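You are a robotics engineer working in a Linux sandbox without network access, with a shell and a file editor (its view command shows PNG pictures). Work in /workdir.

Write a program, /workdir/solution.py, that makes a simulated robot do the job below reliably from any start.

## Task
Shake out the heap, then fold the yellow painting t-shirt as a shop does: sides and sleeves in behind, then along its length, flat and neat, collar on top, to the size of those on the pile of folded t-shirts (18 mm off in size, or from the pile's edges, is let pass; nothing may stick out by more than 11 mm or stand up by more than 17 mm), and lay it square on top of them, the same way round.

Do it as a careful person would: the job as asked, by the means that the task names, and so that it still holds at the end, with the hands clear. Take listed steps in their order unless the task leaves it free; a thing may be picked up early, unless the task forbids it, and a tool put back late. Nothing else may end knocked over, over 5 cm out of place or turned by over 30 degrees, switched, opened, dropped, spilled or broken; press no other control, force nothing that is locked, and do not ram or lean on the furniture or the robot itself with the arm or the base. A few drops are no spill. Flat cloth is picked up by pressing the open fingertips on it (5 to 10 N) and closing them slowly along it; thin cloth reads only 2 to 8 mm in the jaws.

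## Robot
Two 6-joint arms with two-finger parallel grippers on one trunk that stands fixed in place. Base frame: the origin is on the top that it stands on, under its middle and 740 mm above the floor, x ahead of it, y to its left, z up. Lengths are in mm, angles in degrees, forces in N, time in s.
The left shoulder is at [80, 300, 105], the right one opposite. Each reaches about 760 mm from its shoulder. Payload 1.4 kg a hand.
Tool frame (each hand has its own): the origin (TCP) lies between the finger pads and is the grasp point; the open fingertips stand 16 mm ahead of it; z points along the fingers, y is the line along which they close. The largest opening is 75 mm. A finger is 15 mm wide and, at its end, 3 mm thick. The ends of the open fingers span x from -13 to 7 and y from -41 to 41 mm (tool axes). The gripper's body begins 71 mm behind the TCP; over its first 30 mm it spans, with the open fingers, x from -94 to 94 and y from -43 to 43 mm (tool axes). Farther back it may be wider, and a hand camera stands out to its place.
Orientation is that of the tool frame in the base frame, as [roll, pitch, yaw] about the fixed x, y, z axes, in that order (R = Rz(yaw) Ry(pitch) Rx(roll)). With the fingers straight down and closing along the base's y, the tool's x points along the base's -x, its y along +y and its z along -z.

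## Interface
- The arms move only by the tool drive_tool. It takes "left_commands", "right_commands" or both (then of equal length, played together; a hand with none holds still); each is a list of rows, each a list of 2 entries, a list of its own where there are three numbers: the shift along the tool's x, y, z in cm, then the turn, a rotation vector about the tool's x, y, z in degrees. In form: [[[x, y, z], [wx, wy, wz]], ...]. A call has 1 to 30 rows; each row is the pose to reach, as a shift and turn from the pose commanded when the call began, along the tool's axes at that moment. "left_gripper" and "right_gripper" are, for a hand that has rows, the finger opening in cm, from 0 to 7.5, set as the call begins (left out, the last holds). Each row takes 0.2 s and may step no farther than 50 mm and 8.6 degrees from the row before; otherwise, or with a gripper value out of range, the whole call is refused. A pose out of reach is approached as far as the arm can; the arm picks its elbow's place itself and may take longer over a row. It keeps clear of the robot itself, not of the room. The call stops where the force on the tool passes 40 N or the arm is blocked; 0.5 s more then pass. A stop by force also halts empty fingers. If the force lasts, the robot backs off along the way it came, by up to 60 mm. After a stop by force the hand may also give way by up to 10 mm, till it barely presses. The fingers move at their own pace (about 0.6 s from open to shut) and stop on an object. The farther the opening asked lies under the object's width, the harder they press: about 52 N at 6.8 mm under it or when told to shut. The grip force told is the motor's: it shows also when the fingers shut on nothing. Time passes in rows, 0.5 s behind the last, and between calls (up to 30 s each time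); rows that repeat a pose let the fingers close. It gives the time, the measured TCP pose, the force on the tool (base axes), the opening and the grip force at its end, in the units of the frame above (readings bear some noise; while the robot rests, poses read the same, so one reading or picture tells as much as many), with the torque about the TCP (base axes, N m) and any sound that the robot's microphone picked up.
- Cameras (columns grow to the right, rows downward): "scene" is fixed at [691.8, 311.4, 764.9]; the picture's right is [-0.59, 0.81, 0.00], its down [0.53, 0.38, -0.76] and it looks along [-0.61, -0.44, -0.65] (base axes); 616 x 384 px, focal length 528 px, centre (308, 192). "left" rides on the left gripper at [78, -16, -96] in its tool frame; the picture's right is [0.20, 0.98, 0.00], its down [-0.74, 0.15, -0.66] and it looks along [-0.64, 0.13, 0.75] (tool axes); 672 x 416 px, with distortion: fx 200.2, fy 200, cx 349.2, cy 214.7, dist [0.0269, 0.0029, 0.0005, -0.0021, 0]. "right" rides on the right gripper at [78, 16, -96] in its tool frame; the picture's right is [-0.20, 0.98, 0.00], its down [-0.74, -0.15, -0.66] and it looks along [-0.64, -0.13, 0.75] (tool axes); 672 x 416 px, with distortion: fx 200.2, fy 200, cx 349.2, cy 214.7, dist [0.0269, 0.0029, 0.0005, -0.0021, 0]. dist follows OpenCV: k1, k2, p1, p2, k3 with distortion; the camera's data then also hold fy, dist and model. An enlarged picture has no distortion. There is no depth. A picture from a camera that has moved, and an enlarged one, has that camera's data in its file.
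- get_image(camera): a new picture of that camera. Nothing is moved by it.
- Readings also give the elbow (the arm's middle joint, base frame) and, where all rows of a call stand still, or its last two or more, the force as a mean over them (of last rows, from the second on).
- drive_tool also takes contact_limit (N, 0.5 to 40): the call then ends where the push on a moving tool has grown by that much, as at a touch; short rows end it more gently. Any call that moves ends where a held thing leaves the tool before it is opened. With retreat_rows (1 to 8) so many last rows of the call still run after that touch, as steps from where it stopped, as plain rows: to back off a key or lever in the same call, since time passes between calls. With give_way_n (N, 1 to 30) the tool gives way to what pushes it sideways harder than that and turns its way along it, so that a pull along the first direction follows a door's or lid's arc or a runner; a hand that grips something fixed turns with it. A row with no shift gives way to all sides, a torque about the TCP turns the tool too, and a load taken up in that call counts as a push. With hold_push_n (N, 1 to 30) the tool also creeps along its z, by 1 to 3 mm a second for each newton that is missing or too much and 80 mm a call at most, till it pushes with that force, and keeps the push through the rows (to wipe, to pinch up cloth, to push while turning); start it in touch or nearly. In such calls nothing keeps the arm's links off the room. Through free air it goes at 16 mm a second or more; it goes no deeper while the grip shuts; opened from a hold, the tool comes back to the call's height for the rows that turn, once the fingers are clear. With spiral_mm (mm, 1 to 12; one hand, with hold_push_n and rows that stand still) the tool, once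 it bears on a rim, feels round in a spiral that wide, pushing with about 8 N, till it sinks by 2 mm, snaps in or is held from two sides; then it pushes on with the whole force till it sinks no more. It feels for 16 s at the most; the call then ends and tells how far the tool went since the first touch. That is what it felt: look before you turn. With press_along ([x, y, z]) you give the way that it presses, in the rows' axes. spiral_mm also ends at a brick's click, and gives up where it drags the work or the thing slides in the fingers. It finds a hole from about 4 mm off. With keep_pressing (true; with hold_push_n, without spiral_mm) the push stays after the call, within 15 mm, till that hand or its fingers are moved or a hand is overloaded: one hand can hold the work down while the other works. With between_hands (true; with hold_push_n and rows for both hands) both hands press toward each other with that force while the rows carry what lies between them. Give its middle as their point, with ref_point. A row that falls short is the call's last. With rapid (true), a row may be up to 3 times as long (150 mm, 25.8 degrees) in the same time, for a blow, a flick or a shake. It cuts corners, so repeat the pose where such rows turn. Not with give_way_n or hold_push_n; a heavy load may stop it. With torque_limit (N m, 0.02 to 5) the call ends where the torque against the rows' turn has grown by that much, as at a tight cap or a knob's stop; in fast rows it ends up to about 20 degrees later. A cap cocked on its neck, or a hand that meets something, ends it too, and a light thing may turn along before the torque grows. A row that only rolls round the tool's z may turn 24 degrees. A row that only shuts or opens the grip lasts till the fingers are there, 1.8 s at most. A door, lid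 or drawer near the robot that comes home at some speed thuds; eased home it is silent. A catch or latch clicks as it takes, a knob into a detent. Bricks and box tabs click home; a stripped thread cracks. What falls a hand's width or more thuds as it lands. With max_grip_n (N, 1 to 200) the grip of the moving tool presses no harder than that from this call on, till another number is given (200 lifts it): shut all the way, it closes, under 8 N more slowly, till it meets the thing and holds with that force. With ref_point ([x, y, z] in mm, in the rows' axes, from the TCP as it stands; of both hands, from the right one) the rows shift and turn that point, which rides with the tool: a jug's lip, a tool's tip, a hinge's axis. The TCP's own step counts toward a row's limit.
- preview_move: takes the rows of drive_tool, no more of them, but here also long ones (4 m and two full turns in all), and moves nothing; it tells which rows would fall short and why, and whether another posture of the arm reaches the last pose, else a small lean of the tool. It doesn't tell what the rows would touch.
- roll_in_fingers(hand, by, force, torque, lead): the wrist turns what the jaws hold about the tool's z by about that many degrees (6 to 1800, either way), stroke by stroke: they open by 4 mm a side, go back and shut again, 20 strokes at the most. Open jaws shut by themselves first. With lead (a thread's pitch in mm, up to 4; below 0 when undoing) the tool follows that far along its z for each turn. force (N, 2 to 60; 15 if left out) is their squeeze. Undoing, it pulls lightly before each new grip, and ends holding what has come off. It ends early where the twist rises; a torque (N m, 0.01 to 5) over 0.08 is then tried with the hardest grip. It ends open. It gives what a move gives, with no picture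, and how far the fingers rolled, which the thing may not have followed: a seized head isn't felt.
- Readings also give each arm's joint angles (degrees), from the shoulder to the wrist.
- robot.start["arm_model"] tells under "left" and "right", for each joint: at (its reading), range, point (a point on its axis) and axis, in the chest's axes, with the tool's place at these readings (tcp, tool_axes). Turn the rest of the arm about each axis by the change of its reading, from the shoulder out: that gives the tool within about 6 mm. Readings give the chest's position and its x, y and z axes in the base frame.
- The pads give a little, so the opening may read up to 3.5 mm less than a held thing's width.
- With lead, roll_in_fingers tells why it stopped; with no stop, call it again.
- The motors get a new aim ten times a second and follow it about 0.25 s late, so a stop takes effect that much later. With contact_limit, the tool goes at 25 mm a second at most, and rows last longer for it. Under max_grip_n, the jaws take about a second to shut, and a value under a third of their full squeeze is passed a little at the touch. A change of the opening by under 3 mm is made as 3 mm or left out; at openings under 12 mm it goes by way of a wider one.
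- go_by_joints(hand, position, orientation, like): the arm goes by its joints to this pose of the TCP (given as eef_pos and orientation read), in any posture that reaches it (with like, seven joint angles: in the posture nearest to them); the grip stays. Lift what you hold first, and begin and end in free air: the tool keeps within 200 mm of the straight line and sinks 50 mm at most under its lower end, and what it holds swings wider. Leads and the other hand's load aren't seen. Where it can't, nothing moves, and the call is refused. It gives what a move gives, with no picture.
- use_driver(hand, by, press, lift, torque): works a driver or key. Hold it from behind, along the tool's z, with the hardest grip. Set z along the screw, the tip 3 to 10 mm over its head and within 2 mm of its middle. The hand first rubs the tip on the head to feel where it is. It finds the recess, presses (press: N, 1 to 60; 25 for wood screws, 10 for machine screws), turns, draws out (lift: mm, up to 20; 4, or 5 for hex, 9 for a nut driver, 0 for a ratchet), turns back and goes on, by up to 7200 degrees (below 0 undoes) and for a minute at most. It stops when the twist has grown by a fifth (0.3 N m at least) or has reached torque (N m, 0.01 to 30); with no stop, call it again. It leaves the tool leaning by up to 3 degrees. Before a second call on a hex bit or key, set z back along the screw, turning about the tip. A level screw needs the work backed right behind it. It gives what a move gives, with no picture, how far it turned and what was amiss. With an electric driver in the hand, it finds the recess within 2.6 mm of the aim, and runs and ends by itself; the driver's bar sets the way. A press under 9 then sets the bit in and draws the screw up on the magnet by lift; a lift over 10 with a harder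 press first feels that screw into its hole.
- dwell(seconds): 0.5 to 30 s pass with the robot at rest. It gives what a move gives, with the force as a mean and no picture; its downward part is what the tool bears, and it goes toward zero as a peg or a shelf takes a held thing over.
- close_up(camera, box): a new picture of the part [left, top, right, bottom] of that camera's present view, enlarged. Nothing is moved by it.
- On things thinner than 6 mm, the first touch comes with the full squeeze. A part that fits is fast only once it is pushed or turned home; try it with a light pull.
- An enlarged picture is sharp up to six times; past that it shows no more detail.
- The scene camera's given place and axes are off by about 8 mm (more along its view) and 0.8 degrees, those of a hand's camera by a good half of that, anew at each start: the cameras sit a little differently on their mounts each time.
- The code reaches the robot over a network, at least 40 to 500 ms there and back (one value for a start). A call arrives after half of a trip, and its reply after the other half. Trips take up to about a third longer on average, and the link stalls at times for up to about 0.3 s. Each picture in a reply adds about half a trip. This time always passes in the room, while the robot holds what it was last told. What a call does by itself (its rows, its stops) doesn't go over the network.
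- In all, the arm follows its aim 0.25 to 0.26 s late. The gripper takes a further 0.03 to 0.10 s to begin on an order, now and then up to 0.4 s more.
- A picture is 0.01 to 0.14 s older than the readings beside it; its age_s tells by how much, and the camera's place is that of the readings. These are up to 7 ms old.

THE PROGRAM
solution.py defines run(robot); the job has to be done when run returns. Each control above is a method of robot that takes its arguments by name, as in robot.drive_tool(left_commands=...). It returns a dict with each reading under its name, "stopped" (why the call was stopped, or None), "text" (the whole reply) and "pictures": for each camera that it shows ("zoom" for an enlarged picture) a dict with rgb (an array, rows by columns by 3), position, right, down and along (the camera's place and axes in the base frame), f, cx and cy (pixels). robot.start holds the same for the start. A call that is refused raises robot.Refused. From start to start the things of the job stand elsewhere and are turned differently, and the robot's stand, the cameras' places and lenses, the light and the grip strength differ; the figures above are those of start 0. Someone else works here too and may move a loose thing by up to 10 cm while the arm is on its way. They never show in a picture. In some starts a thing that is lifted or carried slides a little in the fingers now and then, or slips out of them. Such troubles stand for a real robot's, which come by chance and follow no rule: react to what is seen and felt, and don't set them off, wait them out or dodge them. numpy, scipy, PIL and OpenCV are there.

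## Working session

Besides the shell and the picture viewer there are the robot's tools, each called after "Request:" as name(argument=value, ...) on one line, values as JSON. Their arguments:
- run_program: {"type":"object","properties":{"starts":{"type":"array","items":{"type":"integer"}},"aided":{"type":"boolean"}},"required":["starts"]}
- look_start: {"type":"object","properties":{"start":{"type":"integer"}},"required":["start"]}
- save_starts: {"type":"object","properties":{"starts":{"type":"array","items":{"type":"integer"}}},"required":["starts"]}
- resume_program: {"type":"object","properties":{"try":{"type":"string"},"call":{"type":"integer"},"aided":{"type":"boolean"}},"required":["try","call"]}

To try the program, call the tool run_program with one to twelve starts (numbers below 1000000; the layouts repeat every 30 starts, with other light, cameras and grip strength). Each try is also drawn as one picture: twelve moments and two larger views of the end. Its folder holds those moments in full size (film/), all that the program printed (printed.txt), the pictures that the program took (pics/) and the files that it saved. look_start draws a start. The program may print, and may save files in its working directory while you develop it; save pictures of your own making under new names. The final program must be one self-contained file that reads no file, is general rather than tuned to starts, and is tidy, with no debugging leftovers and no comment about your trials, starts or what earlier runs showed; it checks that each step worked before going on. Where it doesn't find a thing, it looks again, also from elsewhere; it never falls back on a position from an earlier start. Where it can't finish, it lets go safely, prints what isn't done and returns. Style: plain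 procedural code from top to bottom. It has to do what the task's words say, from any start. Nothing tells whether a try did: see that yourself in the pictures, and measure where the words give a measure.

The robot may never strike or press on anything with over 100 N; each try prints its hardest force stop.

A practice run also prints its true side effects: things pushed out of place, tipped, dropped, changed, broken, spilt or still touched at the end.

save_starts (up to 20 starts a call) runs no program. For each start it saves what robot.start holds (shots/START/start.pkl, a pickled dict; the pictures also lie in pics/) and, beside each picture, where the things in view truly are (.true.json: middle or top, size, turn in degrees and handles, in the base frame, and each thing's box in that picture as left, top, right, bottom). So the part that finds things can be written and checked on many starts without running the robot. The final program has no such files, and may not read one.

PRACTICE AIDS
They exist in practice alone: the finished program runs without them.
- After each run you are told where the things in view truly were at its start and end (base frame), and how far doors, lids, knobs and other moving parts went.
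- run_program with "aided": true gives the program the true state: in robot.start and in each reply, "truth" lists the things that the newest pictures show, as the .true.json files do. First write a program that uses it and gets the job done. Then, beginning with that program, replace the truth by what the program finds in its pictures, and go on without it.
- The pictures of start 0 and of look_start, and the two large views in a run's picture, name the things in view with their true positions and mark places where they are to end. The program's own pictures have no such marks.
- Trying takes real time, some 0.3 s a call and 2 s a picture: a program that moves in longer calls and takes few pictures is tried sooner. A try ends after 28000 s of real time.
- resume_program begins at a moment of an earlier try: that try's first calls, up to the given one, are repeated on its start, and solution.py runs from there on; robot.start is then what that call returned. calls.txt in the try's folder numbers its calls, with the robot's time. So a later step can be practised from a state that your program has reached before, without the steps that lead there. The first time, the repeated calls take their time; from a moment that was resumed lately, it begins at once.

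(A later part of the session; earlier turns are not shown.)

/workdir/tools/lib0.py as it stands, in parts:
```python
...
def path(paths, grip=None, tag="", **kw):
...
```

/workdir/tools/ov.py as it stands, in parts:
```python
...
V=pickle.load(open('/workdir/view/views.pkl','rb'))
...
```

View /workdir/view/a.png

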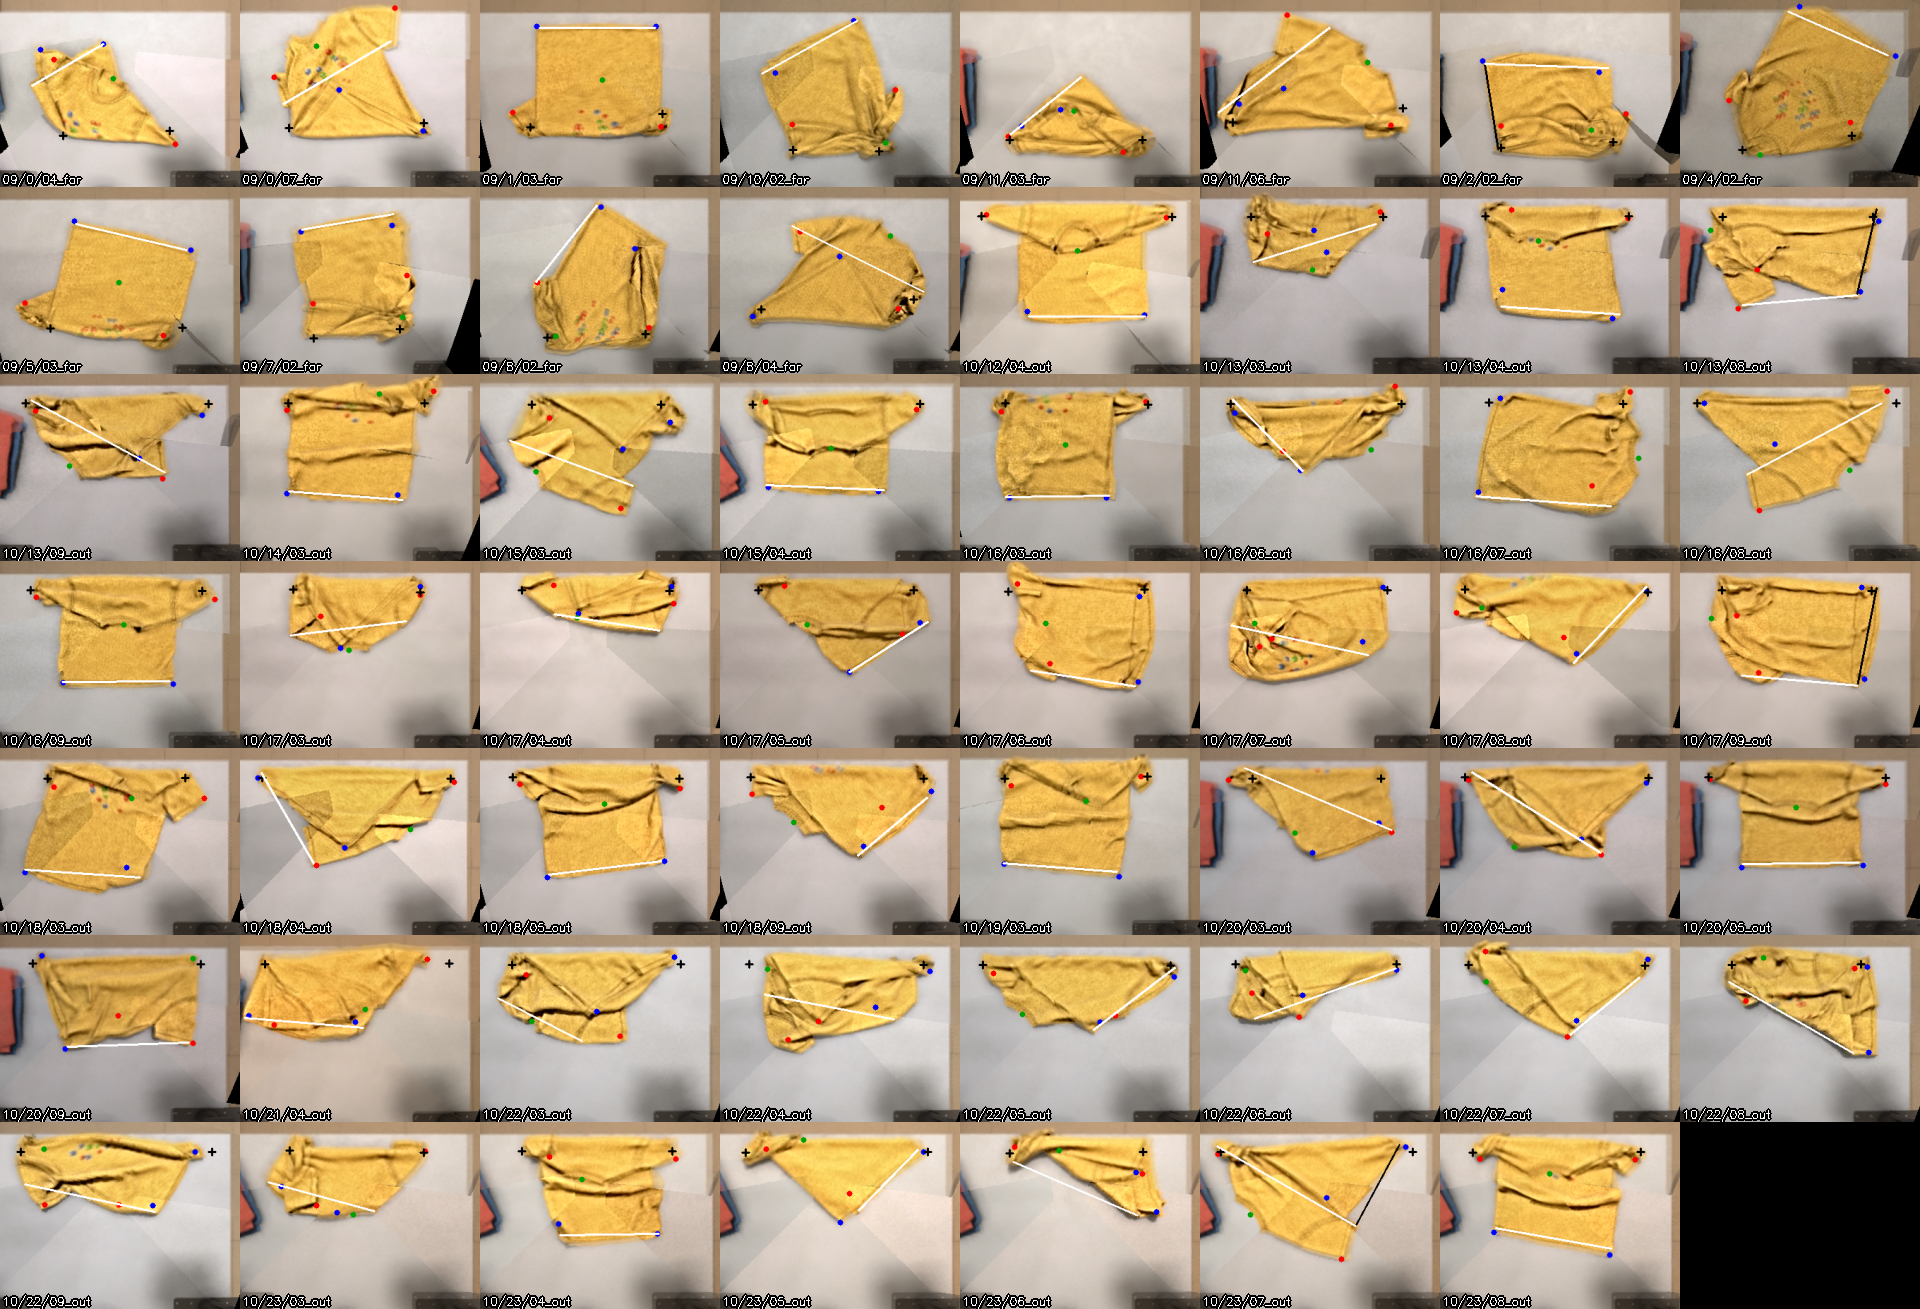

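```bash
cd /workdir; python - <<'F'
import sys;sys.path.insert(0,'/workdir/tools')
from ov import *
for k in V:
    if k.endswith('hem') and V[k]['held'] and len(V[k]['held'])==2:
        h=V[k]['held'];T=np.array(V[k]['T']['own_corners'])[:2,:2]
        print(k,round(np.linalg.norm(h['left']-h['right'])/2),[round(np.linalg.norm(T-p,axis=1).min()) for p in h.values()],V[k]['T']['lies_open'],end=' | ')
F
echo; python /tmp/hv.py | cut -c1-190; grep -n "" runs/010_start12/log.txt | sed -n 14,48p | cut -c1-190
```

```text
009/1/04_hem 174 [14, 71] 0.74 | 009/1/05_hem 165 [8, 7] 0.84 | 009/1/06_hem 169 [20, 20] 0.83 | 009/10/03_hem 146 [15, 15] 0.68 | 009/10/04_hem 162 [58, 12] 0.86 | 009/10/05_hem 156 [35, 22] 0.84 | 009/10/06_hem 155 [16, 16] 0.81 | 009/10/07_hem 157 [29, 26] 0.83 | 009/2/03_hem 166 [35, 38] 0.72 | 009/2/05_hem 165 [44, 28] 0.7 | 009/2/06_hem 167 [5, 40] 0.84 | 009/2/07_hem 159 [17, 54] 0.83 | 009/4/04_hem 152 [17, 17] 0.68 | 009/4/05_hem 171 [31, 23] 0.89 | 009/4/06_hem 163 [7, 44] 0.86 | 009/4/07_hem 151 [46, 18] 0.77 | 009/5/04_hem 168 [75, 10] 0.66 | 009/5/05_hem 159 [35, 29] 0.81 | 009/5/06_hem 161 [40, 8] 0.78 | 009/7/03_hem 140 [29, 13] 0.66 | 009/7/04_hem 148 [11, 17] 0.81 | 009/7/05_hem 157 [19, 34] 0.82 | 009/7/06_hem 157 [35, 50] 0.79 | 009/7/07_hem 154 [11, 29] 0.79 | 009/8/06_hem 141 [2, 22] 0.71 | 009/8/07_hem 153 [21, 26] 0.77 | 010/12/05_hem 162 [38, 19] 0.88 | 010/12/06_hem 163 [8, 19] 0.83 | 010/12/07_hem 176 [26, 12] 0.85 | 010/13/05_hem 161 [69, 35] 0.75 | 010/13/06_hem 154 [63, 48] 0.61 | 010/13/07_hem 181 [384, 75] 0.37 | 010/14/04_hem 162 [31, 31] 0.89 | 010/15/05_hem 176 [32, 36] 0.87 | 010/16/04_hem 155 [35, 26] 0.85 | 010/18/06_hem 156 [58, 31] 0.84 | 010/18/07_hem 151 [24, 35] 0.8 | 010/18/08_hem 138 [19, 31] 0.73 | 010/19/04_hem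 163 [19, 34] 0.87 | 010/20/06_hem 165 [35, 38] 0.85 | 010/20/08_hem 154 [33, 124] 0.62 | 010/23/09_hem 163 [34, 43] 0.88 | 
600 31; 620 35; 640 39; 660 44; 680 48; 700 53; 720 59; 740 65; 
009/1/04_hem   open 0.74 ang  -1 half 165 w [162 168 168 161] crease 11.4  2.4 sl [(1960, 45), (1356, 44)] len 365 neck [ 39 378] hemc [-141   41  134    4] paint 0
009/1/05_hem   open 0.84 ang   3 half 173 w [170 175 174 171] crease  8.0  0.1 sl [(1876, 40), (2296, 49)] len 427 neck [  6 408] hemc [-163    0  159    5] paint 0
009/1/06_hem   open 0.83 ang   3 half 171 w [166 174 173 171] crease  7.8  0.1 sl [(1772, 40), (1540, 44)] len 418 neck [  0 411] hemc [-170    1  154    4] paint 0
009/10/03_hem  open 0.68 ang   5 half 169 w [170 171 171 165] crease 10.2  1.4 sl [(2560, 57), (1232, 59)] len 334 neck [ -5 303] hemc [ 143   29 -144   11] paint 216
009/10/04_hem  open 0.86 ang  14 half 168 w [163 168 176 170] crease  8.6  0.1 sl [(4640, 58), (4916, 75)] len 438 neck [-25 421] hemc [ 151   23 -144   18] paint 936
009/10/05_hem  open 0.84 ang   7 half 168 w [165 167 173 172] crease  8.5  0.0 sl [(976, 24), (3364, 58)] len 435 neck [-22 432] hemc [ 159   25 -142    5] paint 852
009/10/06_hem  open 0.81 ang   3 half 167 w [168 165 169 168] crease  9.6  0.1 sl [(1692, 38), (2940, 53)] len 414 neck [-11 410] hemc [ 164    4 -139   21] paint 1056
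009/10/07_hem  open 0.83 ang   3 half 169 w [167 168 172 173] crease  9.1  0.2 sl [(1264, 32), (3536, 57)] len 414 neck [-17 415] hemc [ 179    0 -136   15] paint 996
009/2/03_hem   open 0.72 ang -10 half 171 w [163 168 168 215] crease  9.4  0.8 sl [(5680, 90), (1664, 47)] len 369 neck [ -3 364] hemc [ 173    8 -123   76] paint 952
009/2/05_hem   open 0.70 ang  10 half 166 w [168 168 167 173] crease 12.3  2.6 sl [(2680, 44), (1820, 49)] len 369 neck [ -3 337] hemc [ 167   50 -150   31] paint 840
009/2/06_hem   open 0.84 ang -13 half 159 w [158 156 165 165] crease 12.1  1.5 sl [(8608, 97), (3776, 50)] len 451 neck [  7 448] hemc [ 157   -4 -151   41] paint 1084
009/2/07_hem   open 0.83 ang  -3 half 162 w [167 160 161 161] crease 10.3  0.3 sl [(3404, 55), (5672, 75)] len 431 neck [ 14 427] hemc [ 174   12 -172   17] paint 984
009/4/04_hem   open 0.68 ang  12 half 160 w [157 161 161 164] crease 19.0  5.7 sl [(0, 6), (1968, 71)] len 389 neck [ -5 345] hemc [-121   -3  148   36] paint 0
009/4/05_hem   open 0.89 ang   8 half 173 w [172 172 178 170] crease 12.4  0.1 sl [(1524, 28), (5148, 73)] len 428 neck [ -6 417] hemc [-162  -28  158   10] paint 0
009/4/06_hem   open 0.86 ang   7 half 170 w [169 169 174 166] crease 12.5  0.1 sl [(4788, 61), (4324, 70)] len 418 neck [ -8 399] hemc [-148  -30  143   18] paint 0
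009/4/07_hem   open 0.77 ang  14 half 164 w [164 166 171 173] crease 14.2  2.0 sl [(552, 20), (3940, 69)] len 426 neck [ -5 397] hemc [-120  -19  120   47] paint 0
009/5/04_hem   open 0.66 ang  16 half 167 w [160 175 169 168] crease 11.2  1.4 sl [(0, -6), (132, 19)] len 396 neck [  1 367] hemc [-126    5  124   52] paint 0
009/5/05_hem   open 0.81 ang   9 half 175 w [175 174 179 170] crease  8.9  0.5 sl [(4, 10), (304, 21)] len 440 neck [  4 432] hemc [-143   -1  157   19] paint 0
009/5/06_hem   open 0.78 ang  12 half 166 w [158 164 173 167] crease 10.5  0.5 sl [(2304, 41), (2808, 52)] len 452 neck [-23 405] hemc [-150   -2  129   60] paint 0
009/7/03_hem   open 0.66 ang   1 half 160 w [154 165 162 160] crease 13.1  4.2 sl [(820, 35), (788, 29)] len 341 neck [-33 319] hemc [ 141   19 -123   29] paint 88
009/7/04_hem   open 0.81 ang   0 half 171 w [169 174 174 172] crease  8.2  0.9 sl [(2796, 47), (168, 14)] len 401 neck [-38 398] hemc [ 143   -3 -126   -2] paint 412
009/7/05_hem   open 0.82 ang  -3 half 173 w [172 175 174 170] crease 11.2  1.6 sl [(3772, 61), (0, 0)] len 416 neck [-30 410] hemc [ 165  -16 -133   17] paint 404
009/7/06_hem   open 0.79 ang  -3 half 171 w [171 175 173 170] crease 11.8  2.2 sl [(4056, 61), (0, -2)] len 411 neck [-25 409] hemc [ 156   26 -126   13] paint 496
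009/7/07_hem   open 0.79 ang   5 half 171 w [172 169 176 170] crease  9.9  1.9 sl [(1824, 41), (840, 24)] len 425 neck [-38 420] hemc [ 156   41 -128    1] paint 488
009/8/06_hem   open 0.71 ang  -1 half 166 w [161 163 164 200] crease 12.8  2.5 sl [(5184, 80), (52, 18)] len 346 neck [-19 364] hemc [-140   41  155    9] paint 0
009/8/07_hem   open 0.77 ang -14 half 168 w [156 162 162 220] crease 14.8  2.1 sl [(6100, 94), (1556, 42)] len 397 neck [ 12 386] hemc [-141   42  152  -22] paint 0
010/12/05_hem  open 0.88 ang   7 half 177 w [175 173 182 175] crease  8.6  0.0 sl [(472, 22), (3932, 56)] len 464 neck [ -7 446] hemc [-169    2  165   30] paint 0
010/12/06_hem  open 0.83 ang   4 half 178 w [174 180 181 173] crease  7.0  0.1 sl [(300, 18), (3600, 59)] len 422 neck [ -9 414] hemc [-156   19  148   26] paint 0
010/12/07_hem  open 0.85 ang   2 half 176 w [172 179 179 175] crease  6.4  0.1 sl [(872, 27), (3884, 63)] len 434 neck [-16 426] hemc [-162   33  157   58] paint 0
010/13/05_hem  open 0.75 ang  12 half 164 w [160 165 167 172] crease 13.7  2.4 sl [(476, 20), (2456, 55)] len 415 neck [-24 412] hemc [  92   84 -139  -41] paint 936
010/13/06_hem  open 0.61 ang  17 half 160 w [156 161 162 171] crease 15.4  3.6 sl [(0, 3), (1704, 46)] len 329 neck [-25 277] hemc [ 108  128 -146  -58] paint 796
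010/13/07_hem None
010/14/04_hem  open 0.89 ang   0 half 170 w [174 171 171 165] crease 10.3  0.9 sl [(5020, 71), (3316, 60)] len 426 neck [-21 432] hemc [ 174    2 -151    1] paint 744
010/15/05_hem  open 0.87 ang   1 half 173 w [173 171 175 175] crease  6.3  0.1 sl [(3796, 62), (3112, 60)] len 431 neck [-17 423] hemc [ 178   20 -155    4] paint 312
010/16/04_hem  open 0.85 ang  -2 half 163 w [164 164 164 161] crease 12.6  1.4 sl [(1644, 37), (416, 20)] len 428 neck [ -8 432] hemc [ 154  -20 -150    0] paint 820
010/18/06_hem  open 0.84 ang   3 half 162 w [166 162 163 161] crease 12.8  1.8 sl [(3020, 59), (1220, 40)] len 433 neck [-21 439] hemc [ 142   -8 -165    0] paint 908
010/18/07_hem  open 0.80 ang   2 half 160 w [164 161 161 159] crease 12.6  1.9 sl [(1864, 46), (796, 34)] len 446 neck [-28 453] hemc [ 131   38 -146   -8] paint 852
010/18/08_hem  open 0.73 ang  -4 half 158 w [157 160 159 155] crease 18.0  5.3 sl [(2676, 52), (16, 11)] len 440 neck [-12 430] hemc [ 138   11 -120   18] paint 964
010/19/04_hem  open 0.87 ang   2 half 170 w [172 169 173 171] crease 10.5  0.3 sl [(4524, 62), (2948, 51)] len 425 neck [-23 427] hemc [ 177   15 -158   -9] paint 600
010/20/06_hem  open 0.85 ang  -1 half 163 w [166 164 162 163] crease  7.2  0.1 sl [(3688, 67), (1732, 41)] len 420 neck [ -7 430] hemc [ 162    6 -169    7] paint 776
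010/20/08_hem  open 0.62 ang -14 half 164 w [158 154 173 200] crease 11.6  3.1 sl [(364, 37), (1208, 45)] len 347 neck [  4 347] hemc [-76 154 173 -15] paint 0
010/23/09_hem  open 0.88 ang   0 half 170 w [167 169 172 171] crease  4.1  0.1 sl [(2288, 46), (2016, 35)] len 425 neck [ 15 436] hemc [ 165    0 -164   -7] paint 284
14:aside t=20.8/229 c229 
15:up t=24.2/318 | l [ 312 -176  502] e[ 1 -1  6]/1 tilt93 F[ 0  0 -1] o2.9 g56 c150 
16:shake t=26.4/375 | l [ 311 -176  504] e[1 0 3]/1 tilt93 F[-1  4 -5] o2.7 g56 c149 
17:lay t=30.0/452 | l [321 157  27] e[-1  3 -1]/1 tilt1 F[ 0 -1  4] o2.3 g56 c432 
18:open t=31.8/476 | l [320 156  28] e[ 0  4 -2]/1 tilt1 F[1 0 2] o36.3 g0 c431 
19:off t=32.8/489 | l [320 156  97] e[0 0 1]/0 tilt0 F[-1  1 -2] o36.4 g0 c426 
20:overview t=35.2/493 | l [336 161 425] e[-1 -2  1]/0 tilt56 F[-2 -2 -5] o75.0 g0 | r [ 349 -161  394] e[0 0 0]/0 tilt50 F[-2  1 -1] o75.0 g0 c255 
21:VIEW 2 one area 0.23
22:   T [[293, -5, 2], [327, -23, 14], [232, 107, 19], [342, -93, 8]] [289, 114, 39] 0.22 62.0
23:over t=38.2/499 | l [292 165  91] e[ 0 -1  0]/0 tilt0 F[0 1 0] o36.0 g0 | r [355 -86  92] e[ 0  0 -1]/0 tilt3 F[1 0 2] o36.0 g0 c139 
24:press t=39.6/515 | l [292 163  20] e[ 0  1 -5]/0 tilt1 F[ 3  1 15] o35.8 g0 | r [354 -86  21] e[ 1  0 -6]/0 tilt3 F[ 2  3 13] o36.0 g0 c139 
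25:shut t=45.2/615 | l [294 158  18] e[-1  6 -4]/2 tilt2 F[0 0 9] o0.0 g43 | r [351 -84  21] e[ 4 -2 -6]/1 tilt2 F[ 0  1 10] o4.9 g12 c138 
26:lift t=46.2/627 | l [292 163  75] e[0 1 1]/1 tilt0 F[ 0  0 -1] o0.0 g43 | r [354 -84  74] e[ 1 -2  2]/1 tilt2 F[-1  0 -1] o4.9 g12 c138 
27:aside t=47.6/639 | l [384 150 326] e[-1  0  0]/0 tilt45 F[-2  2 -3] o75.0 g0 c141 
28:up t=50.6/681 | r [310  56 507] e[0 2 4]/1 tilt84 F[-2 -3 -6] o4.8 g11 c63 
29:shake t=52.8/704 | r [310  56 509] e[0 1 2]/1 tilt84 F[-2 -3 -6] o4.7 g11 c63 
30:lay t=56.4/749 | r [ 321 -280   27] e[-1  0 -1]/0 tilt2 F[1 0 2] o4.7 g11 c347 
31:open t=57.4/758 | r [ 320 -281   26] e[0 1 0]/0 tilt2 F[1 0 0] o35.8 g0 c347 
32:off t=58.4/764 | r [ 319 -280   96] e[ 1 -1  0]/0 tilt2 F[ 0  0 -1] o35.8 g0 c339 
33:overview t=60.8/766 | l [337 159 426] e[-1  1  1]/0 tilt56 F[ 0  0 -1] o75.0 g0 | r [ 349 -161  394] e[ 0 -1  1]/0 tilt50 F[1 0 4] o74.8 g0 c253 
34:VIEW 3 one area 0.34
35:   T [[398, -67, 2], [290, 117, 2], [318, 157, 8], [304, -279, 11]] [258, -59, 10] 0.33 54.0
36:over t=63.6/771 | l [317 153  92] e[ 1  0 -1]/0 tilt1 F[-1  2 -1] o36.0 g0 | r [ 303 -285   92] e[ 0  0 -1]/0 tilt2 F[1 0 0] o35.8 g0 c321 
37:press t=65.0/778 | l [318 152  19] e[ 0  1 -4]/0 tilt0 F[0 0 9] o36.0 g0 | r [ 304 -284   18] e[-1  0 -3]/0 tilt2 F[ 0 -1  9] o35.6 g0 c320 
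38:shut t=67.0/805 | l [316 150  18] e[ 2  3 -3]/1 tilt1 F[ 0 -1  8] o2.1 g56 | r [ 305 -281   18] e[-2 -4 -3]/2 tilt3 F[ 1  0 10] o3.6 g56 c318 
39:lift t=68.0/825 | l [318 152  75] e[0 1 1]/1 tilt0 F[-1  1 -2] o2.1 g56 | r [ 304 -282   76] e[-1 -2  0]/1 tilt2 F[ 0  0 -2] o3.5 g56 c319 
40:up t=70.2/860 | l [367 172 389] e[2 1 1]/0 tilt51 F[-2  0 -5] o2.1 g56 | r [ 366 -251  389] e[2 1 2]/1 tilt49 F[-2  1 -5] o3.5 g56 c341 
41:stretch t=71.3/876 | l [366 198 389] e[2 2 1]/1 tilt50 F[0 0 2] o2.1 g56 | r [ 367 -277  390] e[1 0 1]/1 tilt49 F[ 3 -1  4] o3.5 g56 c380 
42:stretch t=72.4/891 | l [367 221 390] e[1 6 0]/2 tilt51 F[-2  0 -5] o2.1 g56 | r [ 367 -300  390] e[ 1 -4  1]/1 tilt49 F[-1  3 -2] o3.5 g56 c418 
43:stretch t=73.6/908 | l [368 237 392] e[ 0 18 -2]/5 tilt50 F[-1 -5 -3] o2.1 g56 | r [ 366 -316  388] e[  2 -14   3]/4 tilt49 F[-1  7 -3] o3.5 g56 c449 
44:half 280.79447993667065
45:high t=74.7/922 | l [364 232 447] e[ 2 11  0]/3 tilt62 F[ 2 -1  4] o2.1 g56 | r [ 365 -309  445] e[  1 -10   2]/4 tilt60 F[-2  3 -6] o3.5 g56 c440 
46:shake t=76.9/958 | l [366 232 448] e[ 0 11  0]/3 tilt62 F[-2 -4 -5] o2.1 g56 | r [ 364 -310  446] e[ 2 -9  2]/3 tilt61 F[-1  3 -5] o3.5 g56 c441 
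47:lay t=80.4/1012 | l [507 230  24] e[-2 11  0]/3 tilt3 F[-7 -2 -1] o2.2 g56 | r [ 504 -311   26] e[ 1 -9 -2]/3 tilt4 F[-7  2 -1] o3.5 g56 c432 
48:slack t=81.2/1020 | l [506 224  23] e[-1  7  1]/2 tilt2 F[-8 -1 -1] o2.1 g56 | r [ 505 -303   26] e[ 0 -7 -2]/2 tilt3 F[-5  1 -1] o3.5 g56 c415 
```

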